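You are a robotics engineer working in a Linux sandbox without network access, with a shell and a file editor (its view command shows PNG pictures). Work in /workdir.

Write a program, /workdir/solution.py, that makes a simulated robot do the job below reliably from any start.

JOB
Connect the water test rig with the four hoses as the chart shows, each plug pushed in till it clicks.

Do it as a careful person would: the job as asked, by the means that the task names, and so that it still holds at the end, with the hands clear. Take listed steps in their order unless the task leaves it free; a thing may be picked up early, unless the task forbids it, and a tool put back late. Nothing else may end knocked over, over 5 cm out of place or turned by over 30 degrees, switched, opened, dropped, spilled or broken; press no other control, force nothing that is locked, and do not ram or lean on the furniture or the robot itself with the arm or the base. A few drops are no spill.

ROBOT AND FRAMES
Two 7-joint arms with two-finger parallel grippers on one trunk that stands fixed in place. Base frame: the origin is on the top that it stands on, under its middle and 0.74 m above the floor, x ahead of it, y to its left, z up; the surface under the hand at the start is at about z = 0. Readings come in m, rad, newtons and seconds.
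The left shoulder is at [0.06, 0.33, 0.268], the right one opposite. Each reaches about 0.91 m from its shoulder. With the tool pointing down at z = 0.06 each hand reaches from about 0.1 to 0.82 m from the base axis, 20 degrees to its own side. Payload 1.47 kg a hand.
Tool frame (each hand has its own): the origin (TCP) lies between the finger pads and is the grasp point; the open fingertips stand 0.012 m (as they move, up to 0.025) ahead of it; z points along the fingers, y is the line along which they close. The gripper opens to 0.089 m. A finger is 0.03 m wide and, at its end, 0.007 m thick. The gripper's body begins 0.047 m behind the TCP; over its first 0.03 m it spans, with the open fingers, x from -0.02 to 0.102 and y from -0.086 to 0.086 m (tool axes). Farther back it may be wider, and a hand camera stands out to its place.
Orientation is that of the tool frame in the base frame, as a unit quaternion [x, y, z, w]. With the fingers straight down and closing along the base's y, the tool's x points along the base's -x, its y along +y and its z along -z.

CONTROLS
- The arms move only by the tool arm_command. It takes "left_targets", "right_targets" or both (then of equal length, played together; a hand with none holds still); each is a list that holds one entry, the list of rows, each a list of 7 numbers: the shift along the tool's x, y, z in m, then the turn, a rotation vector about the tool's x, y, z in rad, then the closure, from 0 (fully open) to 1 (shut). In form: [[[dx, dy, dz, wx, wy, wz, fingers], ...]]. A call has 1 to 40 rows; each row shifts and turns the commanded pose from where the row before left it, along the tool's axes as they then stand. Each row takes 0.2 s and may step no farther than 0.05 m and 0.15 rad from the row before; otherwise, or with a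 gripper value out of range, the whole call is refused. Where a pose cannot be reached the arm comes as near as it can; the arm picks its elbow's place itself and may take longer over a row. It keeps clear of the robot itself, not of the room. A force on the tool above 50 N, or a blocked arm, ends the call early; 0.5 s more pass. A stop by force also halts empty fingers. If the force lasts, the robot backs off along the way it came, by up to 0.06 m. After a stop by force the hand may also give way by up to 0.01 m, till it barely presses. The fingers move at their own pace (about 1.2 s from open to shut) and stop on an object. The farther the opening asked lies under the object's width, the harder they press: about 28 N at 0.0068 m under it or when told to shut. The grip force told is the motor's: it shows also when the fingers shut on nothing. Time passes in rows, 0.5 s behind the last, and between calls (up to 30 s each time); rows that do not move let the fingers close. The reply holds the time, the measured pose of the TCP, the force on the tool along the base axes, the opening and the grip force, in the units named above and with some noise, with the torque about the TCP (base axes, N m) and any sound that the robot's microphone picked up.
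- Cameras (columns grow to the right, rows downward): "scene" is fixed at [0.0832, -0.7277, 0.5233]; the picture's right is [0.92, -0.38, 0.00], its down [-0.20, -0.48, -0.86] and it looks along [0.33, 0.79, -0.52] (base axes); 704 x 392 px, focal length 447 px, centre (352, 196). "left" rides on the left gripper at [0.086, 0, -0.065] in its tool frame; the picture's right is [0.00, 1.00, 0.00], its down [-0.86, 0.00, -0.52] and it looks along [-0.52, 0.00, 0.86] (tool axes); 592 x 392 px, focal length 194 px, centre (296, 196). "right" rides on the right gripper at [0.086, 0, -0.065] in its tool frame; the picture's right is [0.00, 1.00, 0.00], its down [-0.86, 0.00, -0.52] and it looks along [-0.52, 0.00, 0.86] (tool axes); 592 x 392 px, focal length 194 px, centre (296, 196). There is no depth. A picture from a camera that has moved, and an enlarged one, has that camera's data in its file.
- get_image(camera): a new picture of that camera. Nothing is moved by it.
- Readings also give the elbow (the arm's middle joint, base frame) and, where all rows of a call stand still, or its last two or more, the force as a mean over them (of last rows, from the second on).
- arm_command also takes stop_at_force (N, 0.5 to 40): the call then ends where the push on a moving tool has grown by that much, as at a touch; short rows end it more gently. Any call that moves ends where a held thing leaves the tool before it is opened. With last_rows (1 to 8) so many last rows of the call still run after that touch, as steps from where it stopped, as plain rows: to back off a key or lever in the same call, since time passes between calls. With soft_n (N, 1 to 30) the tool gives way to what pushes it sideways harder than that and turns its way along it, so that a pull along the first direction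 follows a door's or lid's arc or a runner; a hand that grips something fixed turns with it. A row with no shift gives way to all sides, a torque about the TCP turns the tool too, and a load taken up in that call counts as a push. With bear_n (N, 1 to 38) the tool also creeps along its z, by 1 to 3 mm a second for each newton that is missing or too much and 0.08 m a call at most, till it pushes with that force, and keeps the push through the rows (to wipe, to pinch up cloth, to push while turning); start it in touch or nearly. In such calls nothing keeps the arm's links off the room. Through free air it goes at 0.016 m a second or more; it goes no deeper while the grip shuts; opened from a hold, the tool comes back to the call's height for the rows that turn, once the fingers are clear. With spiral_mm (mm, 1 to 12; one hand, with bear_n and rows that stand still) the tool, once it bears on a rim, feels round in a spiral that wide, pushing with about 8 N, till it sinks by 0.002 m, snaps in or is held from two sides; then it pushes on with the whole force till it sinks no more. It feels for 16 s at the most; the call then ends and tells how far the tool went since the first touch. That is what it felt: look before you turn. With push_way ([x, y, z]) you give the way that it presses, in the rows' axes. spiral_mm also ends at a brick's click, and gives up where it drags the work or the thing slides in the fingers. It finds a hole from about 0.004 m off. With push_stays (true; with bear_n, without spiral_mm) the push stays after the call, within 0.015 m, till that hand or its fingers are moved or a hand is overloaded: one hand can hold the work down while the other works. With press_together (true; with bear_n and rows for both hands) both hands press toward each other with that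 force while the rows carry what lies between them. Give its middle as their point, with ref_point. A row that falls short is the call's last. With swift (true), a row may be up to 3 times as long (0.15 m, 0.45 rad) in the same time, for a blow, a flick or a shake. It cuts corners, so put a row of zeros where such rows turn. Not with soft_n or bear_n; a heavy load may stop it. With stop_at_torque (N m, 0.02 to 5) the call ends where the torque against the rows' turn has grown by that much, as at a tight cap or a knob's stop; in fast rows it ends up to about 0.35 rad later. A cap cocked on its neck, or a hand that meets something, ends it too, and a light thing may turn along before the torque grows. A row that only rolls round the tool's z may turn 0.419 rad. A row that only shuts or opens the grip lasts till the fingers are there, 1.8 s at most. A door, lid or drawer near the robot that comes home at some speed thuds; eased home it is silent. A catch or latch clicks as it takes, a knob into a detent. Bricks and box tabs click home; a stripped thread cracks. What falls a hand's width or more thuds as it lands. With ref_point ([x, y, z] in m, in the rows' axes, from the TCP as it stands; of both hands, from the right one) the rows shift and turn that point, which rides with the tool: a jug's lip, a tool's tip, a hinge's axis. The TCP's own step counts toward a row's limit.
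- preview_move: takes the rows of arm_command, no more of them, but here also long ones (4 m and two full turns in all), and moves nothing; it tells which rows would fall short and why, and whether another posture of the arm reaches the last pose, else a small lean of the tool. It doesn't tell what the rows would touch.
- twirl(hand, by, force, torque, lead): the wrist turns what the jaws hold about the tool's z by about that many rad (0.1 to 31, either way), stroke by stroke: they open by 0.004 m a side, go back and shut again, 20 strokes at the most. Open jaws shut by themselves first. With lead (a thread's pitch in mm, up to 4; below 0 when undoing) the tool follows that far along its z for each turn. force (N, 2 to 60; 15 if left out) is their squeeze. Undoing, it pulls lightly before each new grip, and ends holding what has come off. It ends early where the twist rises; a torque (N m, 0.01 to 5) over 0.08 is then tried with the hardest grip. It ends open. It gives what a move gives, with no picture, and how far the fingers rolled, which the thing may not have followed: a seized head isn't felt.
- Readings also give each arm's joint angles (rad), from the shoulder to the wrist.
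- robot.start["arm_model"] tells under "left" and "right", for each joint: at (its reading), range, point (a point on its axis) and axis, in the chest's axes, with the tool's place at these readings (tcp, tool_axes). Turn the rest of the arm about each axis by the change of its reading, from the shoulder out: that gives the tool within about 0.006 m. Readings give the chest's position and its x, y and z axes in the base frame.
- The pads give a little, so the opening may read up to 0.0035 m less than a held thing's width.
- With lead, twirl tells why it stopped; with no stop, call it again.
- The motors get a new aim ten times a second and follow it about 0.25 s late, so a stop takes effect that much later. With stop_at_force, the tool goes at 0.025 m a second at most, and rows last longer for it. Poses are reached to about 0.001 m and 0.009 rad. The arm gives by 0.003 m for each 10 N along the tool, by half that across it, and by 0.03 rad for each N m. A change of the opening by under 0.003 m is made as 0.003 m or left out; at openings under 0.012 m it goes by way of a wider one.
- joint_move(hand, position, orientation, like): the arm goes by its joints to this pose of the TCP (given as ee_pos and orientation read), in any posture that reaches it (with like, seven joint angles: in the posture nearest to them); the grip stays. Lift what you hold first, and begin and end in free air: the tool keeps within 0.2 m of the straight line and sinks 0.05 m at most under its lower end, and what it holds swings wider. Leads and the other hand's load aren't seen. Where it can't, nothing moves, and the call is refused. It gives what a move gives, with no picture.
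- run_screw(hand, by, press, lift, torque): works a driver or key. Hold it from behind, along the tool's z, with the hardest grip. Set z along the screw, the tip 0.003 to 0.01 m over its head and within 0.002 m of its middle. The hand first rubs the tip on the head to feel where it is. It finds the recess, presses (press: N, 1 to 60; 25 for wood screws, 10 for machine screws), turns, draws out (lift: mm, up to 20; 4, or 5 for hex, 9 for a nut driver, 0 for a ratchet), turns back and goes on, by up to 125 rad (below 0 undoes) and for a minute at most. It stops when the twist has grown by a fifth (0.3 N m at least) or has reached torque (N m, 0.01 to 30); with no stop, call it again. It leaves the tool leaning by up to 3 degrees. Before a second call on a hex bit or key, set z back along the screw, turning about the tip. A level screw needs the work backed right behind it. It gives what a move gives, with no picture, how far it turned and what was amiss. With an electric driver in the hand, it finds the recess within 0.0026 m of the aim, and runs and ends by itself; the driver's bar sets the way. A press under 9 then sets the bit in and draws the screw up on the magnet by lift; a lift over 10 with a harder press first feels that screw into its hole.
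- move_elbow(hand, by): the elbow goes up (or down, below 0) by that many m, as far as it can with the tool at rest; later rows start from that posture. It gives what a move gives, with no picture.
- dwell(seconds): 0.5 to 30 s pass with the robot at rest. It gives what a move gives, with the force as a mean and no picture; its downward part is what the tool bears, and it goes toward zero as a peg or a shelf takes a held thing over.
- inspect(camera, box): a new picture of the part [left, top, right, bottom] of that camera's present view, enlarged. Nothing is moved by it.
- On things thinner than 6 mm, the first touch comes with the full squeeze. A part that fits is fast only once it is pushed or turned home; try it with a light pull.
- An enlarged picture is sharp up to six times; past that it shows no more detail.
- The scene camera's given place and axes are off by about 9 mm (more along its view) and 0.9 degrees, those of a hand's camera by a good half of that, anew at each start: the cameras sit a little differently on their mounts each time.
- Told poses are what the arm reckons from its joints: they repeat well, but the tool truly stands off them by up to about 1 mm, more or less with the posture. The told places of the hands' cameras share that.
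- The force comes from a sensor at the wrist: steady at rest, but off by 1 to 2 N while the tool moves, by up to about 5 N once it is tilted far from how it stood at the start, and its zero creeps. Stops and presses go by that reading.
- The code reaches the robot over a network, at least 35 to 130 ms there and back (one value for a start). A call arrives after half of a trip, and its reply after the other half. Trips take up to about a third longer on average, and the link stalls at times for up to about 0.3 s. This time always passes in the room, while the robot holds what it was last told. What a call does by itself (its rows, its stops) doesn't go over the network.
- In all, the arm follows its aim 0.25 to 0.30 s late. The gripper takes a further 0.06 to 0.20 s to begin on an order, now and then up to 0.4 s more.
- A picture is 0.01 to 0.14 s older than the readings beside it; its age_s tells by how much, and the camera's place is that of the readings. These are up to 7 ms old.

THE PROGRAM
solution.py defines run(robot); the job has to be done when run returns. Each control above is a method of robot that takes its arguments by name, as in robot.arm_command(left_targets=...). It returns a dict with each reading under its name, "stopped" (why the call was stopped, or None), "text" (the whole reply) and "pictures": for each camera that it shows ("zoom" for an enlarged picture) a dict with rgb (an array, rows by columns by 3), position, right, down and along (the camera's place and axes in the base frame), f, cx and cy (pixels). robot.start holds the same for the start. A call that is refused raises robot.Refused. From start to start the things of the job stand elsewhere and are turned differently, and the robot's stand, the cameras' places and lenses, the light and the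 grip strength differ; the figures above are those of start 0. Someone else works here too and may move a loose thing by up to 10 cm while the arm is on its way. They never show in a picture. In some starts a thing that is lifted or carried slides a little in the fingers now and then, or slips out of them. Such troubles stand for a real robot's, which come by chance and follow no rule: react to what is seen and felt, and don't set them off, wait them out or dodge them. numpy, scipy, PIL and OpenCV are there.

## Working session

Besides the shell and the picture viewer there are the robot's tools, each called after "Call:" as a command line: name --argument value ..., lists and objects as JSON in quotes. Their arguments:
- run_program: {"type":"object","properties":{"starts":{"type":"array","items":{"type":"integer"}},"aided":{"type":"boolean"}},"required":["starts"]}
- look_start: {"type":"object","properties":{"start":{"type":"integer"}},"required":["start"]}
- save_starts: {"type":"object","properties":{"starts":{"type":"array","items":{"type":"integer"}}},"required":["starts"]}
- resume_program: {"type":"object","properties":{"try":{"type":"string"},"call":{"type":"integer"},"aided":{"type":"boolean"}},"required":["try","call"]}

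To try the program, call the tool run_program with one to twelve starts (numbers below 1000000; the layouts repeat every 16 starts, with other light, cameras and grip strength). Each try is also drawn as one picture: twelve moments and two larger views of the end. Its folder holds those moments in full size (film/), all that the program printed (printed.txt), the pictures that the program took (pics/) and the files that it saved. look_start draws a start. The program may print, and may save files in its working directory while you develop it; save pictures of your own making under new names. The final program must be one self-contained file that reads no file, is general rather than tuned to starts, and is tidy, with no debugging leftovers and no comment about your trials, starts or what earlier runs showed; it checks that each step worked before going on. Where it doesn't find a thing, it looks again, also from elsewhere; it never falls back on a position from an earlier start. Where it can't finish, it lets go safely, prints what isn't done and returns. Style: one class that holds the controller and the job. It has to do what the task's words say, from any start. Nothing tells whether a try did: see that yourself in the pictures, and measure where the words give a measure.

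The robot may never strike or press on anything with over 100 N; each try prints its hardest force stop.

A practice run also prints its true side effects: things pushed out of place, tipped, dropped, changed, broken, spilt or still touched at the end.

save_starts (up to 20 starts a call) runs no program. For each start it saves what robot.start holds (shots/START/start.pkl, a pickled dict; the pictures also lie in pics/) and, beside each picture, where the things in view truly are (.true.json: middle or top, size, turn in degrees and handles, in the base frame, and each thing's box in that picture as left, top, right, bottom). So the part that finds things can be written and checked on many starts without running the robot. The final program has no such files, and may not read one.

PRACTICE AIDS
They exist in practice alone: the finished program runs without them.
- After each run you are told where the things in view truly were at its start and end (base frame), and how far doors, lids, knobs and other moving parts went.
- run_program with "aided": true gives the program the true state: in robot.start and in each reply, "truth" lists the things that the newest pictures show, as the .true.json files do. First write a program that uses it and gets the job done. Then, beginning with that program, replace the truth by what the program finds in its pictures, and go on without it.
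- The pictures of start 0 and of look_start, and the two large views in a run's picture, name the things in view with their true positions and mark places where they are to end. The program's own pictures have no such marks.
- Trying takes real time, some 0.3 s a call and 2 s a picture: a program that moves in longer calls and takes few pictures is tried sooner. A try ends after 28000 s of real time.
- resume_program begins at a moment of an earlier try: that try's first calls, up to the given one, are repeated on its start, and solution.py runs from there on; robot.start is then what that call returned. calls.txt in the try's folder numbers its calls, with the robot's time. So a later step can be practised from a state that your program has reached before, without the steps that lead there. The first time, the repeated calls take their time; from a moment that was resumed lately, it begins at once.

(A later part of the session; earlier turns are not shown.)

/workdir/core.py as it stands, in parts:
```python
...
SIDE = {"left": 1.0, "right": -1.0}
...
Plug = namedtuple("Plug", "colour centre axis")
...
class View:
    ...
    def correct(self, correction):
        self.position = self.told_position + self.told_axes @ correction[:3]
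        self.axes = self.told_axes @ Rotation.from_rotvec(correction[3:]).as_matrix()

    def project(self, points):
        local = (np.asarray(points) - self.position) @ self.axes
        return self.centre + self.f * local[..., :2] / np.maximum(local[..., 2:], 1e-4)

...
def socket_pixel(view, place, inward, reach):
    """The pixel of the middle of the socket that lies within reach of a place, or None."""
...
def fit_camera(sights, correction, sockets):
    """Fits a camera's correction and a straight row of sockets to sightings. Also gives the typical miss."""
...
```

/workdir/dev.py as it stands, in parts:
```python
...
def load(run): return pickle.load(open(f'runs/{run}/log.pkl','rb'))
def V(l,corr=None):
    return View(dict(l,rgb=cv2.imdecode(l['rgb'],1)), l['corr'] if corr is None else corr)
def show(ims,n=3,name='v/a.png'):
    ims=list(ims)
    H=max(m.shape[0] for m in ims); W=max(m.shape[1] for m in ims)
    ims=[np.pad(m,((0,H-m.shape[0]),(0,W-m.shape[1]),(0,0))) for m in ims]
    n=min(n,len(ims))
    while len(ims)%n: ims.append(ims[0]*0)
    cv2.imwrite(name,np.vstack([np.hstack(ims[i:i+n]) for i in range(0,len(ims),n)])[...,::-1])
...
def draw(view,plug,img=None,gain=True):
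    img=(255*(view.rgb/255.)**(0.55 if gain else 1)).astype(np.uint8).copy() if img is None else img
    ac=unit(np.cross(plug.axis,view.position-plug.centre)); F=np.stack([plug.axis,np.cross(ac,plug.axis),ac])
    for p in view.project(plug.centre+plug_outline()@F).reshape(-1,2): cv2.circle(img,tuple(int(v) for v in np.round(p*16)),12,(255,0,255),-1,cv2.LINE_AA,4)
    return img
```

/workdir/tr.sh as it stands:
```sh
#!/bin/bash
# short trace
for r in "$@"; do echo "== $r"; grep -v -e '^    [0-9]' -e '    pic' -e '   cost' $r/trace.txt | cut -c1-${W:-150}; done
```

```bash
cd /workdir && ./tr.sh runs/014_start0
```

```text
== runs/014_start0
votes [294, 5, 2]
right sights 29 miss mm 0.06 corr [  2.8  -6.6  -4.5   4.9   3.9 -10.4] [2 1 3 5 5 5 4 4] [377.  376.1  37.7  39.2] [ 272.3  187.8  101.    26.7  -33.
left sights 27 miss mm 0.08 corr [ -0.4   1.3   1.7  -0.6 -11.3   0.4] [4 4 5 5 4 3 1 1] [377.2 374.9  37.2  37.5] [ 271.   186.9  100.8   26.8  -33.1
   plug yellow 0.85 [ 255. -523.] -33
   plug yellow 0.84 [ -73. -285.] -94
   plug yellow 0.83 [ 360. -410.] -104
   plug yellow 0.83 [ 360. -409.] -104
   plug yellow 0.83 [ 360. -409.] -104
   plug yellow 0.83 [ 360. -408.] -105
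   plug yellow 0.83 [ 360. -408.] -104
   plug yellow 0.83 [ 360. -408.] -104
   plug yellow 0.83 [ 360. -408.] -105
   plug yellow 0.83 [ 360. -408.] -104
   plug yellow 0.83 [ 360. -408.] -104
   plug yellow 0.83 [ 360. -408.] -105
   plug yellow 0.83 [ 360. -408.] -104
   plug yellow 0.83 [ 360. -408.] -104
   plug yellow 0.83 [ 360. -408.] -105
   plug yellow 0.83 [ 360. -408.] -104
   plug yellow 0.82 [ 360. -418.] 98
   plug yellow 0.82 [ 360. -418.] 98
   plug yellow 0.82 [ 360. -418.] 98
   plug yellow 0.81 [ 360. -414.] 165
   plug yellow 0.81 [ 360. -421.] 98
   plug yellow 0.81 [ 360. -421.] 98
   plug yellow 0.81 [ 360. -420.] 98
   plug yellow 0.81 [ 360. -419.] 98
   plug yellow 0.81 [ 360. -419.] 98
   plug yellow 0.81 [ 360. -419.] 98
   plug yellow 0.81 [ 360. -418.] 98
   plug yellow 0.81 [ 360. -423.] 98
PLAN yellow [ 296. -253.] -95 socket 6 slide 0 right 0.0
   table fit [ 0.2956 -0.2548  0.0052] [-0.1 -1.4 -2.3] yaw 1.1 tilt -1.0 score 0.81
    shows 1.00
   hand fit [-8.1  0.5 18.5] tilt -0.1 score 0.52 [(array([-5.7, -0.7, 17.9]), 90)]
   hand fit [-9.3  0.3 19.3] tilt -0.0 score 0.63 [(array([-6. ,  0. , 18.4]), 90)]
   hand fit [-8.5 -1.1 19.5] tilt -1.4 score 0.67 [(array([-5.8, -0.3, 17.8]), 90)]
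   hand fit [-7.9 -1.7 19.4] tilt 0.2 score 0.65 [(array([-5.9, -0.8, 18.5]), 90)]
   mouth False [0. 0. 0.]
   depth 3.7
   depth 7.9
   depth 12.8
   plug yellow 0.83 [ 360. -411.] -104
   plug yellow 0.83 [ 360. -410.] -104
   plug yellow 0.83 [ 360. -410.] -104
   plug yellow 0.83 [ 360. -409.] -105
   plug yellow 0.83 [ 360. -408.] -105
   plug yellow 0.83 [ 360. -408.] -105
   plug yellow 0.83 [ 360. -409.] -105
   plug yellow 0.83 [ 360. -408.] -105
   plug yellow 0.83 [ 360. -408.] -105
   plug yellow 0.83 [ 360. -409.] -105
   plug yellow 0.83 [ 360. -408.] -105
   plug yellow 0.83 [ 360. -408.] -105
   plug yellow 0.83 [ 360. -409.] -105
   plug yellow 0.83 [ 360. -408.] -105
   plug yellow 0.83 [ 360. -408.] -105
   plug yellow 0.83 [ -74. -286.] -99
   plug yellow 0.82 [ 360. -418.] 98
   plug yellow 0.82 [ 360. -418.] 98
   plug yellow 0.82 [ 360. -418.] 98
   plug yellow 0.81 [ 239. -578.] 89
   plug yellow 0.81 [ 360. -421.] 98
   plug yellow 0.81 [ 360. -421.] 98
   plug yellow 0.81 [ 360. -420.] 98
   plug yellow 0.81 [ 360. -419.] 98
   plug yellow 0.81 [ 360. -419.] 98
   plug yellow 0.81 [ 360. -418.] 98
   plug yellow 0.81 [ 360. -415.] 143
   plug yellow 0.81 [ 360. -423.] 98
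   plug yellow 0.80 [ 240. -578.] 89
PLAN yellow [331. 173.] 71 socket 2 slide 0.02 left 0.0
   table fit [0.332  0.1734 0.0057] [ 1.2  0.4 -1.8] yaw 0.3 tilt -1.9 score 0.72
    shows 1.00
   hand fit [-5.5 -1.2 19.4] tilt 0.0 score 0.48 [(array([-5.8, -0.7, 18.7]), 90)]
   hand fit [-9.1 -1.8 22.3] tilt -0.7 score 0.56 [(array([-6.3, -0.4, 18. ]), 90)]
   hand fit [-10.3  -1.1  21.7] tilt -3.6 score 0.63 [(array([-6.6,  0. , 18.3]), 90)]
   hand fit [-10.3  -1.3  21.9] tilt -0.3 score 0.59 [(array([-6. , -0.1, 18.9]), 90)]
   mouth True [-0.  -0.3 -0.2]
   depth 0.4
FAIL the pin missed the socket
   plug yellow 0.84 [ 252. -524.] -28
   plug yellow 0.83 [ 360. -410.] -104
   plug yellow 0.83 [ 360. -409.] -104
   plug yellow 0.83 [ 360. -409.] -104
   plug yellow 0.83 [ 360. -408.] -105
   plug yellow 0.83 [ 360. -408.] -104
   plug yellow 0.83 [ 360. -407.] -104
   plug yellow 0.83 [ 360. -408.] -105
   plug yellow 0.83 [ 360. -408.] -104
   plug yellow 0.83 [ 360. -407.] -104
   plug yellow 0.83 [ 360. -408.] -105
   plug yellow 0.83 [ 360. -408.] -104
   plug yellow 0.83 [ 360. -407.] -104
   plug yellow 0.83 [ 360. -408.] -105
   plug yellow 0.83 [ 360. -408.] -104
   plug yellow 0.82 [ 241. -554.] -104
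   plug yellow 0.81 [ 360. -414.] -118
   plug yellow 0.81 [ 360. -421.] 98
   plug yellow 0.81 [ 360. -421.] 98
   plug yellow 0.81 [ 360. -420.] 98
   plug yellow 0.81 [ 360. -419.] 98
   plug yellow 0.81 [ 360. -419.] 98
   plug yellow 0.81 [ 360. -419.] 98
   plug yellow 0.81 [ 360. -418.] 98
   plug yellow 0.81 [ 360. -418.] 98
   plug yellow 0.81 [ 360. -418.] 98
   plug yellow 0.81 [ 360. -417.] 98
   plug yellow 0.81 [ 360. -423.] 98
PLAN blue [281. 335.] 90 socket 0 slide 0 left 0.0
   table fit [0.2817 0.3361 0.005 ] [ 0.7  1.1 -2.5] yaw 1.3 tilt -1.1 score 0.67
    shows 1.00
   hand fit [-7.5 -1.3 20.9] tilt 0.4 score 0.46 [(array([-8. ,  0.1, 19.6]), 90)]
   hand fit [-8.4 -1.4 21.7] tilt 0.2 score 0.51 [(array([-8. ,  0.1, 20.4]), 90)]
   hand fit [-8.7 -1.8 20.4] tilt 0.3 score 0.52 [(array([-8.1,  0.2, 19.7]), 90)]
   hand fit [-10.   -0.9  21.8] tilt 0.2 score 0.58 [(array([-8. , -0.4, 20.4]), 90)]
   mouth True [-0.  -0.1 -0.3]
   depth -3.0
FAIL the pin missed the socket
   plug yellow 0.84 [ 268. -517.] -180
   plug yellow 0.84 [ 251. -524.] -30
   plug yellow 0.83 [ 360. -412.] 177
   plug yellow 0.83 [ 360. -412.] 177
   plug yellow 0.83 [ 360. -409.] -104
   plug yellow 0.83 [ 360. -409.] -113
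   plug yellow 0.83 [ 360. -409.] -113
   plug yellow 0.83 [ 360. -407.] -105
   plug yellow 0.83 [ 360. -409.] -111
   plug yellow 0.83 [ 360. -409.] -113
   plug yellow 0.83 [ 360. -407.] -105
   plug yellow 0.83 [ 360. -409.] -111
   plug yellow 0.83 [ 360. -409.] -113
   plug yellow 0.83 [ 360. -407.] -105
   plug yellow 0.83 [ 360. -409.] -111
   plug yellow 0.83 [ 360. -409.] -113
   plug yellow 0.83 [ 360. -407.] -105
   plug yellow 0.83 [ 360. -415.] 98
   plug yellow 0.83 [ 360. -414.] 98
   plug yellow 0.83 [ 360. -415.] 98
   plug yellow 0.82 [ 322. -469.] -178
   plug yellow 0.82 [ 241. -556.] -106
   plug yellow 0.81 [ 302. -538.] 88
   plug yellow 0.81 [ 360. -414.] 126
   plug yellow 0.81 [ 360. -421.] 98
   plug yellow 0.81 [ 360. -421.] 98
   plug yellow 0.81 [ 360. -420.] 98
   plug yellow 0.81 [ 360. -419.] 98
   plug yellow 0.81 [ 360. -419.] 98
   plug yellow 0.81 [ 360. -418.] 98
   plug yellow 0.81 [ 360. -418.] 98
   plug yellow 0.81 [ 302. -525.] -75
PLAN red [ 238. -275.] -91 socket 7 slide 0 right -2.35
   table fit [ 0.2377 -0.2761  0.0053] [-0.6 -1.5 -2.2] yaw 0.9 tilt -0.8 score 0.88
    shows 1.00
   hand fit [-5.7  0.5 19.7] tilt 1.2 score 0.55 [(array([-5.4, -0.1, 20.3]), 90)]
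   hand fit [-7.   0.3 20.3] tilt 0.5 score 0.66 [(array([-5. ,  0.4, 20.7]), 90)]
   hand fit [-7.2 -1.7 21.6] tilt 0.1 score 0.62 [(array([-5.3,  0.5, 20.6]), 90)]
   hand fit [-6.4 -1.3 20.8] tilt 0.8 score 0.63 [(array([-5.7, -0.3, 20.9]), 90)]
   mouth False [0. 0. 0.]
   depth 3.2
   depth 9.4
   plug yellow 0.83 [ 360. -412.] 177
   plug yellow 0.83 [ 360. -412.] 177
   plug yellow 0.83 [ 360. -409.] -104
   plug yellow 0.83 [ 360. -409.] -113
   plug yellow 0.83 [ 360. -409.] -113
   plug yellow 0.83 [ 360. -407.] -105
   plug yellow 0.83 [ 360. -409.] -111
   plug yellow 0.83 [ 360. -409.] -113
   plug yellow 0.83 [ 360. -407.] -105
   plug yellow 0.83 [ 360. -409.] -111
   plug yellow 0.83 [ 360. -409.] -113
   plug yellow 0.83 [ 360. -407.] -105
   plug yellow 0.83 [ 360. -409.] -111
   plug yellow 0.83 [ 360. -409.] -113
   plug yellow 0.83 [ 360. -407.] -105
   plug yellow 0.83 [ 360. -415.] 98
   plug yellow 0.83 [ 360. -414.] 98
   plug yellow 0.83 [ 360. -415.] 98
   plug yellow 0.81 [ 360. -414.] 170
   plug yellow 0.81 [ 360. -420.] 98
   plug yellow 0.81 [ 360. -420.] 98
   plug yellow 0.81 [ 360. -419.] 98
   plug yellow 0.81 [ 360. -418.] 98
   plug yellow 0.81 [ 360. -418.] 98
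   plug yellow 0.81 [ 360. -417.] 98
   plug yellow 0.81 [ -74. -286.] -100
   plug yellow 0.81 [ 360. -422.] 98
PLAN red [233. 113.] 85 socket 5 slide 0 left 0.0
   table fit [0.2329 0.1155 0.005 ] [ 0.3  2.2 -2.5] yaw 0.6 tilt 2.0 score 0.69
    shows 1.00
   hand fit [-9.3 -1.3 20.1] tilt -4.0 score 0.49 [(array([-9. , -0. , 17.8]), 93)]
   hand fit [-10.4  -1.8  20.6] tilt -4.0 score 0.60 [(array([-8.9, -0.6, 18.1]), 93)]
   hand fit [-9.6 -0.5 19.8] tilt -3.4 score 0.54 [(array([-9.2,  0.4, 17.7]), 94)]
   hand fit [-10.9  -1.1  22.8] tilt 2.1 score 0.45 [(array([-8.9, -0.1, 17.7]), 94)]
   mouth False [0. 0. 0.]
   depth -4.0
FAIL the pin missed the socket
   plug yellow 0.83 [ 242. -574.] 95
   plug yellow 0.83 [ 360. -412.] 177
   plug yellow 0.83 [ 360. -412.] 177
   plug yellow 0.83 [ 360. -408.] -106
   plug yellow 0.83 [ 360. -409.] -113
   plug yellow 0.83 [ 360. -409.] -111
   plug yellow 0.83 [ 360. -407.] -106
   plug yellow 0.83 [ 360. -409.] -111
   plug yellow 0.83 [ 360. -409.] -111
   plug yellow 0.83 [ 360. -407.] -106
   plug yellow 0.83 [ 360. -409.] -111
   plug yellow 0.83 [ 360. -409.] -111
   plug yellow 0.83 [ 360. -407.] -106
   plug yellow 0.83 [ 360. -409.] -111
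   plug yellow 0.83 [ 360. -409.] -111
   plug yellow 0.83 [ 360. -407.] -106
   plug yellow 0.83 [ 360. -415.] 98
   plug yellow 0.83 [ 360. -414.] 98
   plug yellow 0.83 [ 360. -415.] 98
   plug yellow 0.82 [ 242. -574.] 90
   plug yellow 0.82 [ -73. -284.] -97
   plug yellow 0.81 [ 360. -414.] 123
   plug yellow 0.81 [ 360. -422.] 98
   plug yellow 0.81 [ 360. -421.] 98
   plug yellow 0.81 [ 360. -420.] 98
   plug yellow 0.81 [ 360. -420.] 98
   plug yellow 0.81 [ 360. -419.] 98
   plug yellow 0.81 [ 360. -419.] 98
   plug yellow 0.81 [ 360. -418.] 98
   plug yellow 0.81 [ 360. -423.] 98
   plug green 0.94 [135. 133.] 80
PLAN yellow [153.  14.] 66 socket 2 slide -0.02 left 0.0
   table fit [0.1545 0.0141 0.0081] [1.2 0.5 0.6] yaw 2.2 tilt -7.0 score 0.73
    shows 1.00
   hand fit [-12.5  -1.4  20.7] tilt 2.3 score 0.48 [(array([-11.5,  -0.8,  18.4]), 87)]
   hand fit [-12.5  -1.5  21. ] tilt 2.5 score 0.55 [(array([-11.7,  -0.5,  18.2]), 87)]
   hand fit [-14.5  -1.2  20.5] tilt 0.2 score 0.58 [(array([-11. ,   0.3,  18.3]), 87)]
   hand fit [-14.7  -1.   21. ] tilt -0.5 score 0.61 [(array([-11.1,  -0.1,  18.8]), 87)]
   mouth True [-0.  -0.2 -0.1]
   depth 0.5
FAIL the pin missed the socket
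   plug yellow 0.83 [ 360. -413.] 177
   plug yellow 0.83 [ 360. -413.] 177
   plug yellow 0.83 [ 360. -410.] -104
   plug yellow 0.83 [ 360. -411.] -115
   plug yellow 0.83 [ 360. -410.] -113
   plug yellow 0.83 [ 360. -408.] -104
   plug yellow 0.83 [ 360. -410.] -112
   plug yellow 0.83 [ 360. -410.] -113
   plug yellow 0.83 [ 360. -408.] -104
   plug yellow 0.83 [ 360. -410.] -112
   plug yellow 0.83 [ 360. -410.] -113
   plug yellow 0.83 [ 360. -408.] -104
   plug yellow 0.83 [ 360. -410.] -112
   plug yellow 0.83 [ 360. -410.] -113
   plug yellow 0.83 [ 360. -408.] -104
   plug yellow 0.83 [ 360. -416.] 98
   plug yellow 0.83 [ 360. -416.] 98
   plug yellow 0.83 [ 360. -416.] 98
   plug yellow 0.81 [ 360. -415.] 126
   plug yellow 0.81 [ 324. -470.] -179
   plug yellow 0.81 [ 360. -421.] 98
   plug yellow 0.81 [ 360. -421.] 98
   plug yellow 0.81 [ 360. -420.] 98
   plug yellow 0.81 [ 360. -419.] 98
   plug yellow 0.81 [ 360. -419.] 98
   plug yellow 0.81 [ 360. -418.] 98
   plug yellow 0.81 [ 360. -423.] 98
PLAN red [142.  17.] 79 socket 5 slide -0.02 left 0.0
   table fit [0.1424 0.0187 0.0053] [ 0.5  1.6 -2.2] yaw 2.4 tilt -1.9 score 0.76
    shows 1.00
   hand fit [-11.3  -1.5  20.7] tilt -1.0 score 0.48 [(array([-10.3,  -0.5,  18.7]), 90)]
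   hand fit [-11.5  -1.2  21. ] tilt -0.7 score 0.55 [(array([-10.2,  -0.1,  19. ]), 90)]
   hand fit [-12.3  -1.3  20.2] tilt -0.7 score 0.52 [(array([-10.6,  -0.6,  18.4]), 90)]
   hand fit [-12.7  -1.   20.6] tilt -0.9 score 0.50 [(array([-11.1,   0.5,  18.2]), 90)]
   mouth True [-0.  -0.6  0.1]
   depth 3.4
   depth 7.3
   depth 8.3
   depth 12.0
   plug yellow 0.83 [ 360. -411.] -104
   plug yellow 0.83 [ 360. -410.] -104
   plug yellow 0.83 [ 360. -410.] -104
   plug yellow 0.83 [ 360. -410.] -104
   plug yellow 0.83 [ 360. -408.] -105
   plug yellow 0.83 [ 360. -408.] -104
   plug yellow 0.83 [ 360. -409.] -104
   plug yellow 0.83 [ 360. -408.] -105
   plug yellow 0.83 [ 360. -408.] -104
   plug yellow 0.83 [ 360. -409.] -104
   plug yellow 0.83 [ 360. -408.] -105
   plug yellow 0.83 [ 360. -408.] -104
   plug yellow 0.83 [ 360. -409.] -104
   plug yellow 0.83 [ 360. -408.] -105
   plug yellow 0.83 [ 360. -408.] -104
   plug yellow 0.82 [ 360. -418.] 98
   plug yellow 0.82 [ 360. -418.] 98
   plug yellow 0.82 [ 360. -418.] 98
   plug yellow 0.82 [ 240. -569.] 101
   plug yellow 0.81 [ 360. -421.] 98
   plug yellow 0.81 [ 360. -421.] 98
   plug yellow 0.81 [ 360. -420.] 98
   plug yellow 0.81 [ 360. -419.] 98
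   plug yellow 0.81 [ 360. -419.] 98
   plug yellow 0.81 [ 360. -418.] 98
   plug yellow 0.81 [ 360. -415.] 143
   plug yellow 0.81 [ 360. -423.] 98
   plug yellow 0.81 [ 302. -582.] 88
PLAN yellow [213. 139.] 73 socket 2 slide 0 left 0.0
   table fit [0.2135 0.1395 0.0069] [ 0.7  0.8 -0.6] yaw 1.6 tilt -2.5 score 0.61
    shows 1.00
   hand fit [-8.9 -1.1 19.9] tilt 0.2 score 0.49 [(array([-10.1,  -0.4,  18.8]), 90)]
   hand fit [-11.2  -1.5  21.7] tilt -0.3 score 0.61 [(array([-9.5, -0.1, 19.6]), 90)]
   hand fit [-11.7  -1.1  21.3] tilt -0.7 score 0.60 [(array([-9.8, -0.4, 19. ]), 91)]
   hand fit [-13.2  -1.3  21.9] tilt -0.0 score 0.59 [(array([-9.6,  0.4, 18.9]), 90)]
   mouth True [-0.  -0.3 -0.3]
   depth -1.5
FAIL the pin missed the socket
   plug yellow 0.83 [ 360. -410.] -104
   plug yellow 0.83 [ 360. -409.] -104
   plug yellow 0.83 [ 360. -408.] -106
   plug yellow 0.83 [ 360. -408.] -105
   plug yellow 0.83 [ 360. -408.] -105
   plug yellow 0.83 [ 360. -408.] -105
   plug yellow 0.83 [ 360. -408.] -105
   plug yellow 0.83 [ 360. -408.] -105
   plug yellow 0.83 [ 360. -408.] -105
   plug yellow 0.83 [ 360. -408.] -105
   plug yellow 0.83 [ 360. -408.] -105
   plug yellow 0.83 [ 360. -408.] -105
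   plug yellow 0.83 [ 360. -408.] -105
   plug yellow 0.83 [ 360. -408.] -105
   plug yellow 0.83 [ 301. -572.] 93
   plug yellow 0.82 [ 360. -415.] 118
   plug yellow 0.81 [ 300. -586.] 95
   plug yellow 0.81 [ 360. -421.] 98
   plug yellow 0.81 [ 360. -421.] 98
   plug yellow 0.81 [ 360. -420.] 98
   plug yellow 0.81 [ 360. -419.] 98
   plug yellow 0.81 [ 360. -419.] 98
   plug yellow 0.81 [ 360. -419.] 98
   plug yellow 0.81 [ 360. -418.] 98
   plug yellow 0.81 [ 360. -418.] 98
   plug yellow 0.81 [ 360. -418.] 98
   plug yellow 0.81 [ 360. -416.] 121
   plug yellow 0.81 [ 360. -423.] 98
PLAN yellow [195. 144.] 83 socket 2 slide 0 left 0.0
   table fit [0.1949 0.145  0.0055] [ 0.2  1.1 -2. ] yaw 1.0 tilt -2.0 score 0.60
    shows 1.00
   hand fit [-9.8 -1.5 20.4] tilt -0.7 score 0.49 [(array([-9.3,  0.2, 18.2]), 90)]
   hand fit [-10.5  -1.6  21.1] tilt -0.3 score 0.61 [(array([-8.9,  0.1, 19. ]), 90)]
   hand fit [-12.8  -1.3  21.1] tilt -3.4 score 0.59 [(array([-9.8, -0.4, 18.4]), 90)]
   hand fit [-13.2  -1.3  21.5] tilt -0.5 score 0.62 [(array([-9.4,  0.1, 18.5]), 90)]
   mouth True [-0.  -0.2 -0.3]
   depth 0.7
FAIL the pin missed the socket
   plug yellow 0.83 [ 360. -410.] -104
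   plug yellow 0.83 [ 360. -409.] -104
   plug yellow 0.83 [ 360. -409.] -104
   plug yellow 0.83 [ 360. -408.] -105
   plug yellow 0.83 [ 360. -408.] -104
   plug yellow 0.83 [ 360. -408.] -104
   plug yellow 0.83 [ 360. -408.] -105
   plug yellow 0.83 [ 360. -408.] -104
   plug yellow 0.83 [ 360. -408.] -104
   plug yellow 0.83 [ 360. -408.] -105
   plug yellow 0.83 [ 360. -408.] -104
   plug yellow 0.83 [ 360. -408.] -104
   plug yellow 0.83 [ 360. -408.] -105
   plug yellow 0.83 [ 360. -408.] -104
   plug yellow 0.82 [ 245. -525.] -108
   plug yellow 0.82 [ -74. -284.] -98
   plug yellow 0.81 [ 360. -414.] -118
   plug yellow 0.81 [ 360. -421.] 98
   plug yellow 0.81 [ 360. -421.] 98
   plug yellow 0.81 [ 360. -420.] 98
   plug yellow 0.81 [ 360. -419.] 98
   plug yellow 0.81 [ 360. -419.] 98
   plug yellow 0.81 [ 360. -419.] 98
   plug yellow 0.81 [ 360. -418.] 98
   plug yellow 0.81 [ 360. -418.] 98
   plug yellow 0.81 [ 360. -418.] 98
   plug yellow 0.81 [ 360. -417.] 98
   plug yellow 0.81 [ 360. -423.] 98
   plug yellow 0.80 [ 322. -469.] -179
PLAN blue [218. -85.] -73 socket 3 slide 0.02 right 0.0
   table fit [ 0.2189 -0.0867  0.008 ] [ 0.5 -1.5  0.5] yaw 0.6 tilt -3.3 score 0.77
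    shows 1.00
   hand fit [-7.2  0.1 19.2] tilt 2.1 score 0.45 [(array([-4.3,  0.2, 17.6]), 87)]
   hand fit [-8.4 -0.2 19.5] tilt 0.3 score 0.64 [(array([-3.4,  0.5, 18. ]), 87)]
   hand fit [-8.5 -1.1 19.6] tilt -0.7 score 0.65 [(array([-3.6, -0.4, 17.5]), 87)]
   hand fit [-7.6 -1.5 20.2] tilt 1.6 score 0.54 [(array([-3.5,  0.3, 17.7]), 87)]
   mouth False [0. 0. 0.]
   depth 4.1
   depth 7.5
   depth 8.7
   depth 11.5
   plug yellow 0.94 [209. 138.] 72
   plug yellow 0.83 [ 360. -413.] 177
   plug yellow 0.83 [ 360. -413.] 177
   plug yellow 0.83 [ 360. -410.] -104
   plug yellow 0.83 [ 360. -410.] -113
   plug yellow 0.83 [ 360. -410.] -113
   plug yellow 0.83 [ 360. -408.] -105
   plug yellow 0.83 [ 360. -410.] -111
   plug yellow 0.83 [ 360. -410.] -113
   plug yellow 0.83 [ 360. -408.] -105
   plug yellow 0.83 [ 360. -410.] -111
   plug yellow 0.83 [ 360. -410.] -113
   plug yellow 0.83 [ 360. -408.] -105
   plug yellow 0.83 [ 360. -410.] -111
   plug yellow 0.83 [ 360. -410.] -113
   plug yellow 0.83 [ 360. -408.] -105
   plug yellow 0.83 [ 360. -416.] 98
   plug yellow 0.83 [ 360. -416.] 98
   plug yellow 0.83 [ 360. -416.] 98
   plug yellow 0.82 [ -74. -286.] -97
   plug yellow 0.82 [ 251. -523.] -20
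   plug yellow 0.81 [ 360. -415.] 126
   plug yellow 0.81 [ 360. -421.] 98
   plug yellow 0.81 [ 360. -421.] 98
   plug yellow 0.81 [ 360. -420.] 98
   plug yellow 0.81 [ 360. -419.] 98
   plug yellow 0.81 [ 360. -419.] 98
   plug yellow 0.81 [ 360. -418.] 98
   plug yellow 0.81 [ 360. -423.] 98
PLAN green [136. 133.] 79 socket 1 slide 0 left 0.0
   table fit [0.1369 0.1344 0.0053] [ 0.7  1.7 -2.2] yaw 1.0 tilt -1.5 score 0.63
    shows 1.00
   hand fit [-8.8 -1.6 20.3] tilt -0.5 score 0.47 [(array([-9.1, -1. , 18.5]), 90)]
   hand fit [-10.   -1.6  21.3] tilt -0.8 score 0.62 [(array([-8.7, -0.3, 18.8]), 90)]
   hand fit [-11.5  -1.2  21. ] tilt -1.2 score 0.63 [(array([-8.6, -0.5, 18.4]), 91)]
   hand fit [-12.1  -1.   21.4] tilt -3.6 score 0.62 [(array([-8.5,  0.1, 18.8]), 90)]
   mouth True [-0.  -0.4 -0.1]
   depth 4.0
   depth 8.3
   depth 12.9
   plug yellow 0.88 [208. 141.] 70
   plug yellow 0.83 [ 360. -413.] 177
   plug yellow 0.83 [ 360. -413.] 177
   plug yellow 0.83 [ 360. -410.] -104
   plug yellow 0.83 [ 360. -410.] -113
   plug yellow 0.83 [ 360. -410.] -113
   plug yellow 0.83 [ 360. -408.] -105
   plug yellow 0.83 [ 360. -410.] -111
   plug yellow 0.83 [ 360. -410.] -113
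   plug yellow 0.83 [ 360. -408.] -105
   plug yellow 0.83 [ 360. -410.] -111
   plug yellow 0.83 [ 360. -410.] -113
   plug yellow 0.83 [ 360. -408.] -105
   plug yellow 0.83 [ 360. -410.] -111
   plug yellow 0.83 [ 360. -410.] -113
   plug yellow 0.83 [ 360. -408.] -105
   plug yellow 0.83 [ 360. -416.] 98
   plug yellow 0.83 [ 360. -416.] 98
   plug yellow 0.83 [ 360. -416.] 98
   plug yellow 0.82 [ -73. -286.] -94
   plug yellow 0.81 [ 360. -415.] 126
   plug yellow 0.81 [ 301. -572.] 95
   plug yellow 0.81 [ 360. -421.] 98
   plug yellow 0.81 [ 360. -421.] 98
   plug yellow 0.81 [ 360. -420.] 98
   plug yellow 0.81 [ 360. -419.] 98
   plug yellow 0.81 [ 360. -419.] 98
   plug yellow 0.81 [ 360. -418.] 98
   plug yellow 0.81 [ 360. -423.] 98
PLAN green [ 108. -127.] -106 socket 4 slide 0 right 0.0
   table fit [ 0.1076 -0.1293  0.0045] [-0.7 -2.3 -3. ] yaw 1.9 tilt -0.5 score 0.82
    shows 1.00
   hand fit [-9.   0.2 20.7] tilt -0.8 score 0.45 [(array([-5.7, -0.3, 18.8]), 90)]
   hand fit [-8.9  0.6 20.6] tilt -0.8 score 0.60 [(array([-5. , -0.3, 19.4]), 90)]
   hand fit [-8.4 -1.8 20. ] tilt -4.8 score 0.65 [(array([-4.8,  0.1, 19.7]), 90)]
   hand fit [-8.4 -1.8 21.2] tilt -1.1 score 0.60 [(array([-5.2, -0.7, 19.6]), 90)]
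   mouth False [0. 0. 0.]
   depth 1.1
FAIL the pin missed the socket
   plug yellow 0.94 [207. 137.] 73
   plug yellow 0.85 [ 250. -524.] -25
   plug yellow 0.83 [ 360. -413.] 177
   plug yellow 0.83 [ 360. -413.] 177
   plug yellow 0.83 [ 360. -410.] -104
   plug yellow 0.83 [ 360. -411.] -115
   plug yellow 0.83 [ 360. -410.] -113
   plug yellow 0.83 [ 360. -408.] -104
   plug yellow 0.83 [ 360. -410.] -112
   plug yellow 0.83 [ 360. -410.] -113
   plug yellow 0.83 [ 360. -408.] -104
   plug yellow 0.83 [ 360. -410.] -112
   plug yellow 0.83 [ 360. -410.] -113
   plug yellow 0.83 [ 360. -408.] -104
   plug yellow 0.83 [ 360. -410.] -112
   plug yellow 0.83 [ 360. -410.] -113
   plug yellow 0.83 [ 360. -408.] -104
   plug yellow 0.83 [ 360. -416.] 98
   plug yellow 0.83 [ 360. -416.] 98
   plug yellow 0.83 [ 360. -416.] 98
   plug yellow 0.82 [ 322. -470.] 179
   plug yellow 0.81 [ 360. -415.] 126
   plug yellow 0.81 [ 302. -559.] 90
   plug yellow 0.81 [ 360. -421.] 98
   plug yellow 0.81 [ 360. -421.] 98
   plug yellow 0.81 [ 360. -420.] 98
   plug yellow 0.81 [ 360. -419.] 98
   plug yellow 0.81 [ 360. -419.] 98
   plug yellow 0.81 [ 360. -418.] 98
   plug yellow 0.81 [ 302. -562.] 89
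   plug yellow 0.81 [ 360. -423.] 98
PLAN green [211. -89.] -63 socket 4 slide 0.02 right 0.0
   table fit [ 0.2125 -0.0927  0.0059] [ 1.  -3.2 -1.6] yaw -0.3 tilt -3.2 score 0.84
    shows 1.00
   hand fit [-9.8 -0.4 19.2] tilt 1.1 score 0.44 [(array([-6. , -0.2, 17.7]), 88)]
   hand fit [-11.7  -1.   19.2] tilt -2.0 score 0.58 [(array([-6.6, -0.5, 18.3]), 88)]
   hand fit [-10.2  -1.5  18. ] tilt -4.4 score 0.65 [(array([-6. ,  0.1, 17.9]), 88)]
   hand fit [-10.4  -1.8  20.7] tilt 1.3 score 0.54 [(array([-5.4, -0. , 18.3]), 88)]
   mouth False [0. 0. 0.]
   depth 3.1
   depth 7.2
   depth 8.5
   depth 12.1
   plug yellow 0.86 [209. 144.] 91
   plug yellow 0.83 [ 360. -413.] 177
   plug yellow 0.83 [ 360. -413.] 177
   plug yellow 0.83 [ 360. -410.] -104
   plug yellow 0.83 [ 360. -411.] -115
   plug yellow 0.83 [ 360. -410.] -113
   plug yellow 0.83 [ 360. -408.] -104
   plug yellow 0.83 [ 360. -410.] -112
   plug yellow 0.83 [ 360. -410.] -113
   plug yellow 0.83 [ 360. -408.] -104
   plug yellow 0.83 [ 360. -410.] -112
   plug yellow 0.83 [ 360. -410.] -113
   plug yellow 0.83 [ 360. -408.] -104
   plug yellow 0.83 [ 360. -410.] -112
   plug yellow 0.83 [ 360. -410.] -113
   plug yellow 0.83 [ 360. -408.] -104
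   plug yellow 0.83 [ 360. -416.] 98
   plug yellow 0.83 [ 360. -416.] 98
   plug yellow 0.83 [ 360. -416.] 98
   plug yellow 0.81 [ 360. -415.] 126
   plug yellow 0.81 [ 360. -421.] 98
   plug yellow 0.81 [ 360. -421.] 98
   plug yellow 0.81 [ 360. -420.] 98
   plug yellow 0.81 [ 360. -419.] 98
   plug yellow 0.81 [ 360. -419.] 98
   plug yellow 0.81 [ 360. -418.] 98
   plug yellow 0.81 [ 360. -423.] 98
END no plug can be taken
DONE [1, 3, 4, 5, 6, 7]
```

```bash
cd /workdir && sed -i "s/-e '   cost'/-e '   cost' -e '   plug' -e 'shows' -e 'hand fit'/" tr.sh && for r in 0 7; do grep -B1 '^   depth' runs/014_start$r/trace.txt | grep -v '^--' | sed -e "s/{'stop_at_force': \(..\)}/\1/" -e 's/gap.*Ey [-0-9.]*//' -e 's/(.* hand): the force on the tool changed by as much as was asked//' -e 's/the commanded pose now lies//' | paste - - | cut -c5-105,200-400 | awk '{ $1=""; print substr($0,1,95), $(NF-1), $NF }' | head -24; done; grep -m2 'stopped in row' runs/014_start0/trace.txt | sed 's/.*Ey//'; grep -e PLAN -e FAIL -e END runs/014_start7/trace.txt
```

```text
 r move 10 10 [0.3508, -0.1875, 0.0565] F [-3.9, 0.8, -0.9] depth 3.7 depth 3.7
 r move 9 28 [0.355, -0.1877, 0.0568] F [-11.9, 1.5, 3.4] depth 7.9 depth 7.9
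 r move 4 28 [0.3599, -0.1879, 0.0566] F [-9.2, 0.5, 1.6] ['heard: snap'] depth 12.8 depth 12.8
 l move 10 10 [0.3484, 0.1018, 0.0556] F [-0.4, 0.0, 0.5] ["stopped in row 10 ; on the row's l row's l
 l move 10 10 [0.3461, 0.2725, 0.0575] F [-0.4, 0.0, 0.1] ["stopped in row 5 ; on the row's li row's li
 r move 10 10 [0.3541, -0.2578, 0.0591] F [-5.3, 1.5, -1.4] depth 3.2 depth 3.2
 r move 9 28 [0.3603, -0.2577, 0.0591] F [-10.7, 1.7, 0.0] ['heard: snap'] depth 9.4 depth 9.4
 l move 10 10 [0.3449, -0.1092, 0.0564] F [-1.0, 0.7, 0.1] ["stopped in row 9 ; on the row's l row's l
 l move 10 10 [0.343, 0.1025, 0.0561] F [-0.6, -0.1, 0.4] ["stopped in row 10 ; on the row's l row's l
 l move 10 10 [0.3461, -0.1083, 0.0564] F [-6.0, 2.1, 2.5] depth 3.4 depth 3.4
 l move 9 28 [0.35, -0.1082, 0.0564] F [-12.6, 4.1, 5.6] depth 7.3 depth 7.3
 l move 4 28 [0.351, -0.1084, 0.0567] F [-16.1, 5.3, 7.0] depth 8.3 depth 8.3
 l move 3 28 [0.3547, -0.1082, 0.0565] F [-15.0, 6.2, 6.9] ['heard: snap'] depth 12.0 depth 12.0
 l move 10 10 [0.3439, 0.1024, 0.0556] F [-0.4, -0.2, 0.5] ["stopped in row 8 ; on the row's l row's l
 l move 10 10 [0.3453, 0.1019, 0.0562] F [-0.7, 0.5, 1.4] ["stopped in row 8 ; on the row's li row's li
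 r move 10 10 [0.3537, 0.0285, 0.057] F [-5.5, 0.7, 1.2] depth 4.1 depth 4.1
 r move 9 28 [0.3571, 0.0285, 0.057] F [-12.4, -1.5, 4.6] depth 7.5 depth 7.5
 r move 4 28 [0.3583, 0.0284, 0.0572] F [-16.6, -2.8, 6.6] depth 8.7 depth 8.7
 r move 3 28 [0.3611, 0.0282, 0.0568] F [-17.6, -3.2, 6.7] ['heard: snap'] depth 11.5 depth 11.5
 l move 10 10 [0.3483, 0.1879, 0.0566] F [-7.1, 0.4, 4.0] depth 4.0 depth 4.0
 l move 9 28 [0.3526, 0.1881, 0.0569] F [-14.3, -0.3, 7.9] depth 8.3 depth 8.3
 l move 4 28 [0.3572, 0.188, 0.0568] F [-11.6, -0.7, 6.2] ['heard: snap'] depth 12.9 depth 12.9
 r move 10 10 [0.3498, -0.0312, 0.0572] F [-0.6, -0.6, -0.2] ["stopped in row 10 ; on the row' the row'
 r move 10 10 [0.3507, -0.0316, 0.0567] F [-5.7, -0.6, 3.7] depth 3.1 depth 3.1
 r move 11 10 [0.3512, -0.2578, 0.0571] F [-6.1, -2.1, 1.9] depth 3.6 depth 3.6
 r move 9 28 [0.3553, -0.2577, 0.0574] F [-13.7, -3.2, 5.2] depth 7.7 depth 7.7
 r move 3 28 [0.3596, -0.2578, 0.057] F [-10.8, -2.7, 3.0] ['heard: snap'] depth 12.0 depth 12.0
 l move 11 10 [0.3423, -0.1113, 0.0556] F [-1.0, 0.4, 0.1] ["stopped in row 9 ; on the row's l row's l
 l move 10 10 [0.3466, 0.102, 0.0559] F [-6.4, 0.9, 3.6] depth 4.2 depth 4.2
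 l move 9 28 [0.3517, 0.1018, 0.0562] F [-12.6, 2.7, 7.3] depth 9.3 depth 9.3
 l move 3 28 [0.3541, 0.102, 0.056] F [-9.4, 2.1, 5.3] depth 11.7 depth 11.7
 l move 4 28 [0.3564, 0.1021, 0.0559] F [-15.3, 1.0, 8.2] ['heard: snap'] depth 14.0 depth 14.0
 l move 11 10 [0.3458, 0.2718, 0.0565] F [-1.1, 1.3, -0.1] ["stopped in row 10 ; on the row's the row's
 r move 11 10 [0.3496, 0.028, 0.0572] F [-3.6, -0.4, -1.4] depth 3.2 depth 3.2
 r move 9 28 [0.3536, 0.028, 0.0574] F [-10.3, -1.9, 1.5] depth 7.2 depth 7.2
 r move 3 28 [0.3545, 0.028, 0.0571] F [-14.1, -2.4, 2.9] depth 8.1 depth 8.1
 r move 4 28 [0.359, 0.0279, 0.0573] F [-11.8, -1.3, 0.4] ['heard: snap'] depth 12.6 depth 12.6
 l move 11 10 [0.3452, 0.2728, 0.0578] F [-1.2, 0.2, -0.9] ["stopped in row 6 ; on the row's l row's l
 l move 11 10 [0.3402, -0.1102, 0.0556] F [-0.5, 0.1, -0.9] ["stopped in row 11 ; on the row's the row's
 l move 11 10 [0.3484, -0.1081, 0.0572] F [-5.5, 2.9, 1.5] depth 2.5 depth 2.5
 l move 11 10 [0.3457, 0.1883, 0.0557] F [-3.2, -0.6, 1.9] depth 4.7 depth 4.7
 l move 9 28 [0.3509, 0.188, 0.056] F [-8.7, -1.3, 4.8] depth 9.9 depth 9.9
 l move 3 28 [0.3519, 0.1881, 0.0562] F [-13.0, -1.3, 5.6] depth 10.9 depth 10.9
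 l move 4 28 [0.3527, 0.188, 0.0561] F [-16.5, -1.0, 7.0] depth 11.7 depth 11.7
 l move 11 10 [0.3456, 0.1877, 0.057] F [-8.1, 1.0, 2.7] depth 1.6 depth 1.6
 0.2951 ["stopped in row 10 (left hand): the force on the tool changed by as much as was asked; the commanded pose now lies on the row's line, as far along as the tool got"]
 0.317 ["stopped in row 6 (left hand): the force on the tool changed by as much as was asked; the commanded pose now lies on the row's line, as far along as the tool got"]
PLAN red [ 342. -260.] -84 socket 7 slide -0.02 right -2.35
PLAN yellow [ 292. -185.] -85 socket 6 slide 0.02 right 0.0
FAIL the hand fell short
PLAN red [295.  60.] 51 socket 5 slide -0.02 left 0.0
FAIL the pin missed the socket
PLAN yellow [322. 174.] 69 socket 2 slide 0 left 0.0
PLAN blue [279. 227.] 78 socket 0 slide 0 left 0.0
FAIL the pin missed the socket
PLAN blue [290. -92.] -64 socket 3 slide 0 right 0.0
PLAN blue [230. 380.] 80 socket 0 slide 0 left -2.1
FAIL the pin missed the socket
PLAN red [214.  48.] 60 socket 5 slide -0.02 left 0.0
FAIL the pin missed the socket
PLAN red [213.  10.] 62 socket 5 slide -0.02 left 0.0
FAIL the pin missed the socket
PLAN green [142. 175.] 105 socket 1 slide 0.02 left -2.35
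FAIL the plug did not click
PLAN yellow [ 190. -170.] -75 socket 6 slide -0.02 right -2.35
FAIL the plug is not in the fingers
PLAN yellow [ 190. -171.] -76 socket 6 slide -0.02 right -2.35
FAIL the plug is not in the fingers
PLAN yellow [ 190. -171.] -75 socket 6 slide -0.02 right -2.35
FAIL the plug is not in the fingers
PLAN green [210. 249.] 73 socket 1 slide 0 left -2.35
FAIL the pin missed the socket
```

```bash
cd /workdir && python3 - <<'E'
from dev import *
L=load('014_start0'); H=[l for l in L if l.get('kind')=='hand']
print(len(L))
ims=[]
for l in H[:8]:
    p,R=l['pose']; v=V(l)
    print(l['hand'],np.round((v.told_position-p)@R*1000,1),np.round(v.told_axes[:,2]@R*1000,1), np.round(v.project(l['fit'][1])-v.centre,1))
    ims.append(draw(v,Plug(*l['fit']))[::-1,::-1][:,196:396])
show(ims,8)
E
```

```text
330
right [ 84.9   0.7 -65.4] [-516.4   -1.5  856.3] [-23.8 272.4]
right [ 84.8   0.7 -65.4] [-517.    -2.2  856. ] [-24.1 272.5]
right [ 86.   -1.2 -65.3] [-515.5    0.8  856.9] [-22.8 274.9]
right [ 85.8  -1.5 -65.3] [-515.4    0.   857. ] [-24.3 272.2]
left [ 86.7  -1.2 -63.9] [-516.8    2.3  856.1] [  9.3 228.1]
left [ 86.5  -1.4 -63.7] [-517.2    1.8  855.8] [  7.2 229.4]
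left [ 85.3  -0.7 -63.7] [-517.1    0.7  855.9] [  7.7 233.4]
left [ 85.5  -0.6 -63.7] [-516.8   -0.1  856. ] [  6.8 233.3]
```

View /workdir/v/a.png

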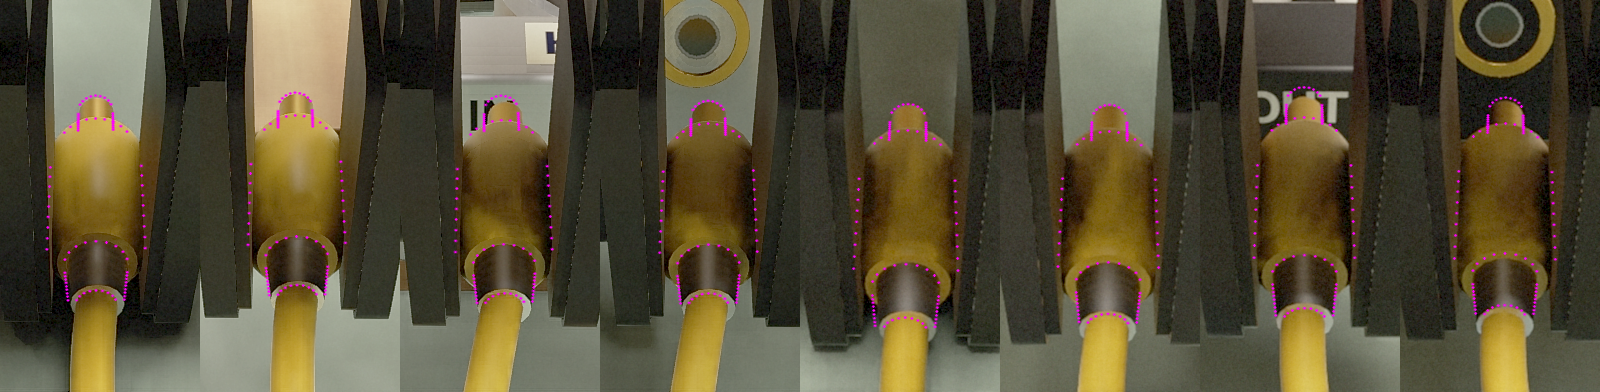

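```bash
cd /workdir && cat > c2.py <<'E'
from dev import *
import sys
for run in ('014_start0','014_start7'):
  L=load(run); d=pickle.load(open(f'runs/{run}/job.pkl','rb'))
  for h in SIDE:
    corr,S=d['arms'][h]
    for mode in (0,1):
        lever=None; sights=[]
        def W(l,c):
            global lever
            v=V(l,c)
            if lever is None: lever=(v.told_position-l['pose'][0])@v.told_axes
            if mode: v.told_position=l['pose'][0]+v.told_axes@lever; v.correct(c)
            return v
        for l in L:
            if l['hand']==h and l['tag']=='calibrate' and l['f']>500:
                v=W(l,corr); i=np.argmin(np.linalg.norm(v.project(S)-[296,196],axis=1)); px=socket_pixel(v,S[i],X,0.008)
                if px is not None: sights.append((v,i,px))
        c,s,m=fit_camera(sights,corr,S)
        print(run,h,mode,'miss %.2f'%(m*1000),np.round(s[[0,-1]][:,[0,2]].T.ravel()*1000,1),np.round(s[:,1]*1000,1))
        E=[]
        for l in L:
            if l['hand']==h and l.get('kind')=='hand':
                v0=V(l); v=W(l,c); f=Plug(*l['fit']); cen=v.position+v.axes@((f.centre-v0.position)@v0.axes)
                t=min((t['centre'] for t in l['truth'] if 'plug' in t['name']),key=lambda t:np.linalg.norm(t-cen))
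                e=(cen-t)@l['pose'][1]*1000; E.append([(e[2]-e[0])/1.414,e[1],(e[0]+e[2])/1.414,((t-l['pose'][0])@l['pose'][1])[1]*1000])
        print('      hand err (along ray, lateral, across ray, true y)',np.round(np.median(E,0),2),np.round(np.std(E,0),2))
E
python3 c2.py; python3 -c "
import pickle
S=pickle.load(open('shots/3/start.pkl','rb')); print({k:v for k,v in S['pictures']['left'].items() if k!='rgb'})"; grep -m3 -n -e get_image -e inspect runs/014_start0/calls.txt | cut -c1-200
```

```text
014_start0 left 0 miss 0.09 [377.2 374.9  37.2  37.5] [ 271.   186.9  100.8   26.8  -33.1 -108.9 -188.8 -258.6]
      hand err (along ray, lateral, across ray, true y) [ 2.68 -1.12  0.51 -0.11] [1.46 0.38 0.81 0.37]
014_start0 left 1 miss 0.08 [375.6 372.6  38.1  38.3] [ 270.2  186.4  100.6   26.8  -32.8 -108.3 -187.9 -257.3]
      hand err (along ray, lateral, across ray, true y) [ 1.99 -0.7   0.73 -0.11] [1.26 0.43 0.66 0.37]
014_start0 right 0 miss 0.08 [377.  376.2  37.7  39.2] [ 272.2  187.8  100.9   26.7  -33.5 -109.7 -189.5 -259.3]
      hand err (along ray, lateral, across ray, true y) [ 3.15 -0.68 -1.52 -0.13] [1.43 0.96 0.73 0.38]
014_start0 right 1 miss 0.07 [376.8 375.9  38.3  38.7] [ 273.9  189.6  102.8   28.4  -31.8 -107.9 -187.9 -257.8]
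      hand err (along ray, lateral, across ray, true y) [ 2.65  0.11 -0.68 -0.13] [1.58 0.43 0.74 0.38]
014_start7 left 0 miss 0.05 [376.3 376.1  37.3  37.5] [ 271.   187.1  101.    26.9  -33.2 -109.3 -189.4 -259.5]
      hand err (along ray, lateral, across ray, true y) [ 1.79 -0.68  0.56 -0.03] [2.38 0.54 1.06 0.32]
014_start7 left 1 miss 0.06 [375.5 375.9  38.3  38.2] [ 272.2  188.3  102.2   28.3  -31.6 -107.7 -187.2 -257. ]
      hand err (along ray, lateral, across ray, true y) [ 1.69  0.27 -0.14 -0.03] [2.28 0.51 0.8  0.32]
014_start7 right 0 miss 0.06 [375.5 376.6  38.6  38.9] [ 272.7  188.4  101.7   27.7  -32.6 -108.9 -189.1 -259.2]
      hand err (along ray, lateral, across ray, true y) [ 2.78 -0.34 -0.97 -0.49] [4.43 0.58 0.78 0.39]
014_start7 right 1 miss 0.09 [377.5 376.5  38.1  38.4] [ 274.8  190.   102.9   28.6  -31.8 -108.1 -188.4 -258.4]
      hand err (along ray, lateral, across ray, true y) [ 2.67  0.2  -0.8  -0.49] [4.63 0.34 0.91 0.39]
{'position': array([0.2927, 0.0962, 0.3557]), 'right': array([-0.001,  1.   , -0.   ]), 'down': array([0.8558, 0.0009, 0.5173]), 'along': array([ 5.173e-01,  5.000e-04, -8.558e-01]), 'f': 194.2, 'cx': 296.0, 'cy': 196.0, 'age_s': 0.044}
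4:4 5.9 s get_image
5:5 6.0 s inspect
7:7 8.0 s get_image
```

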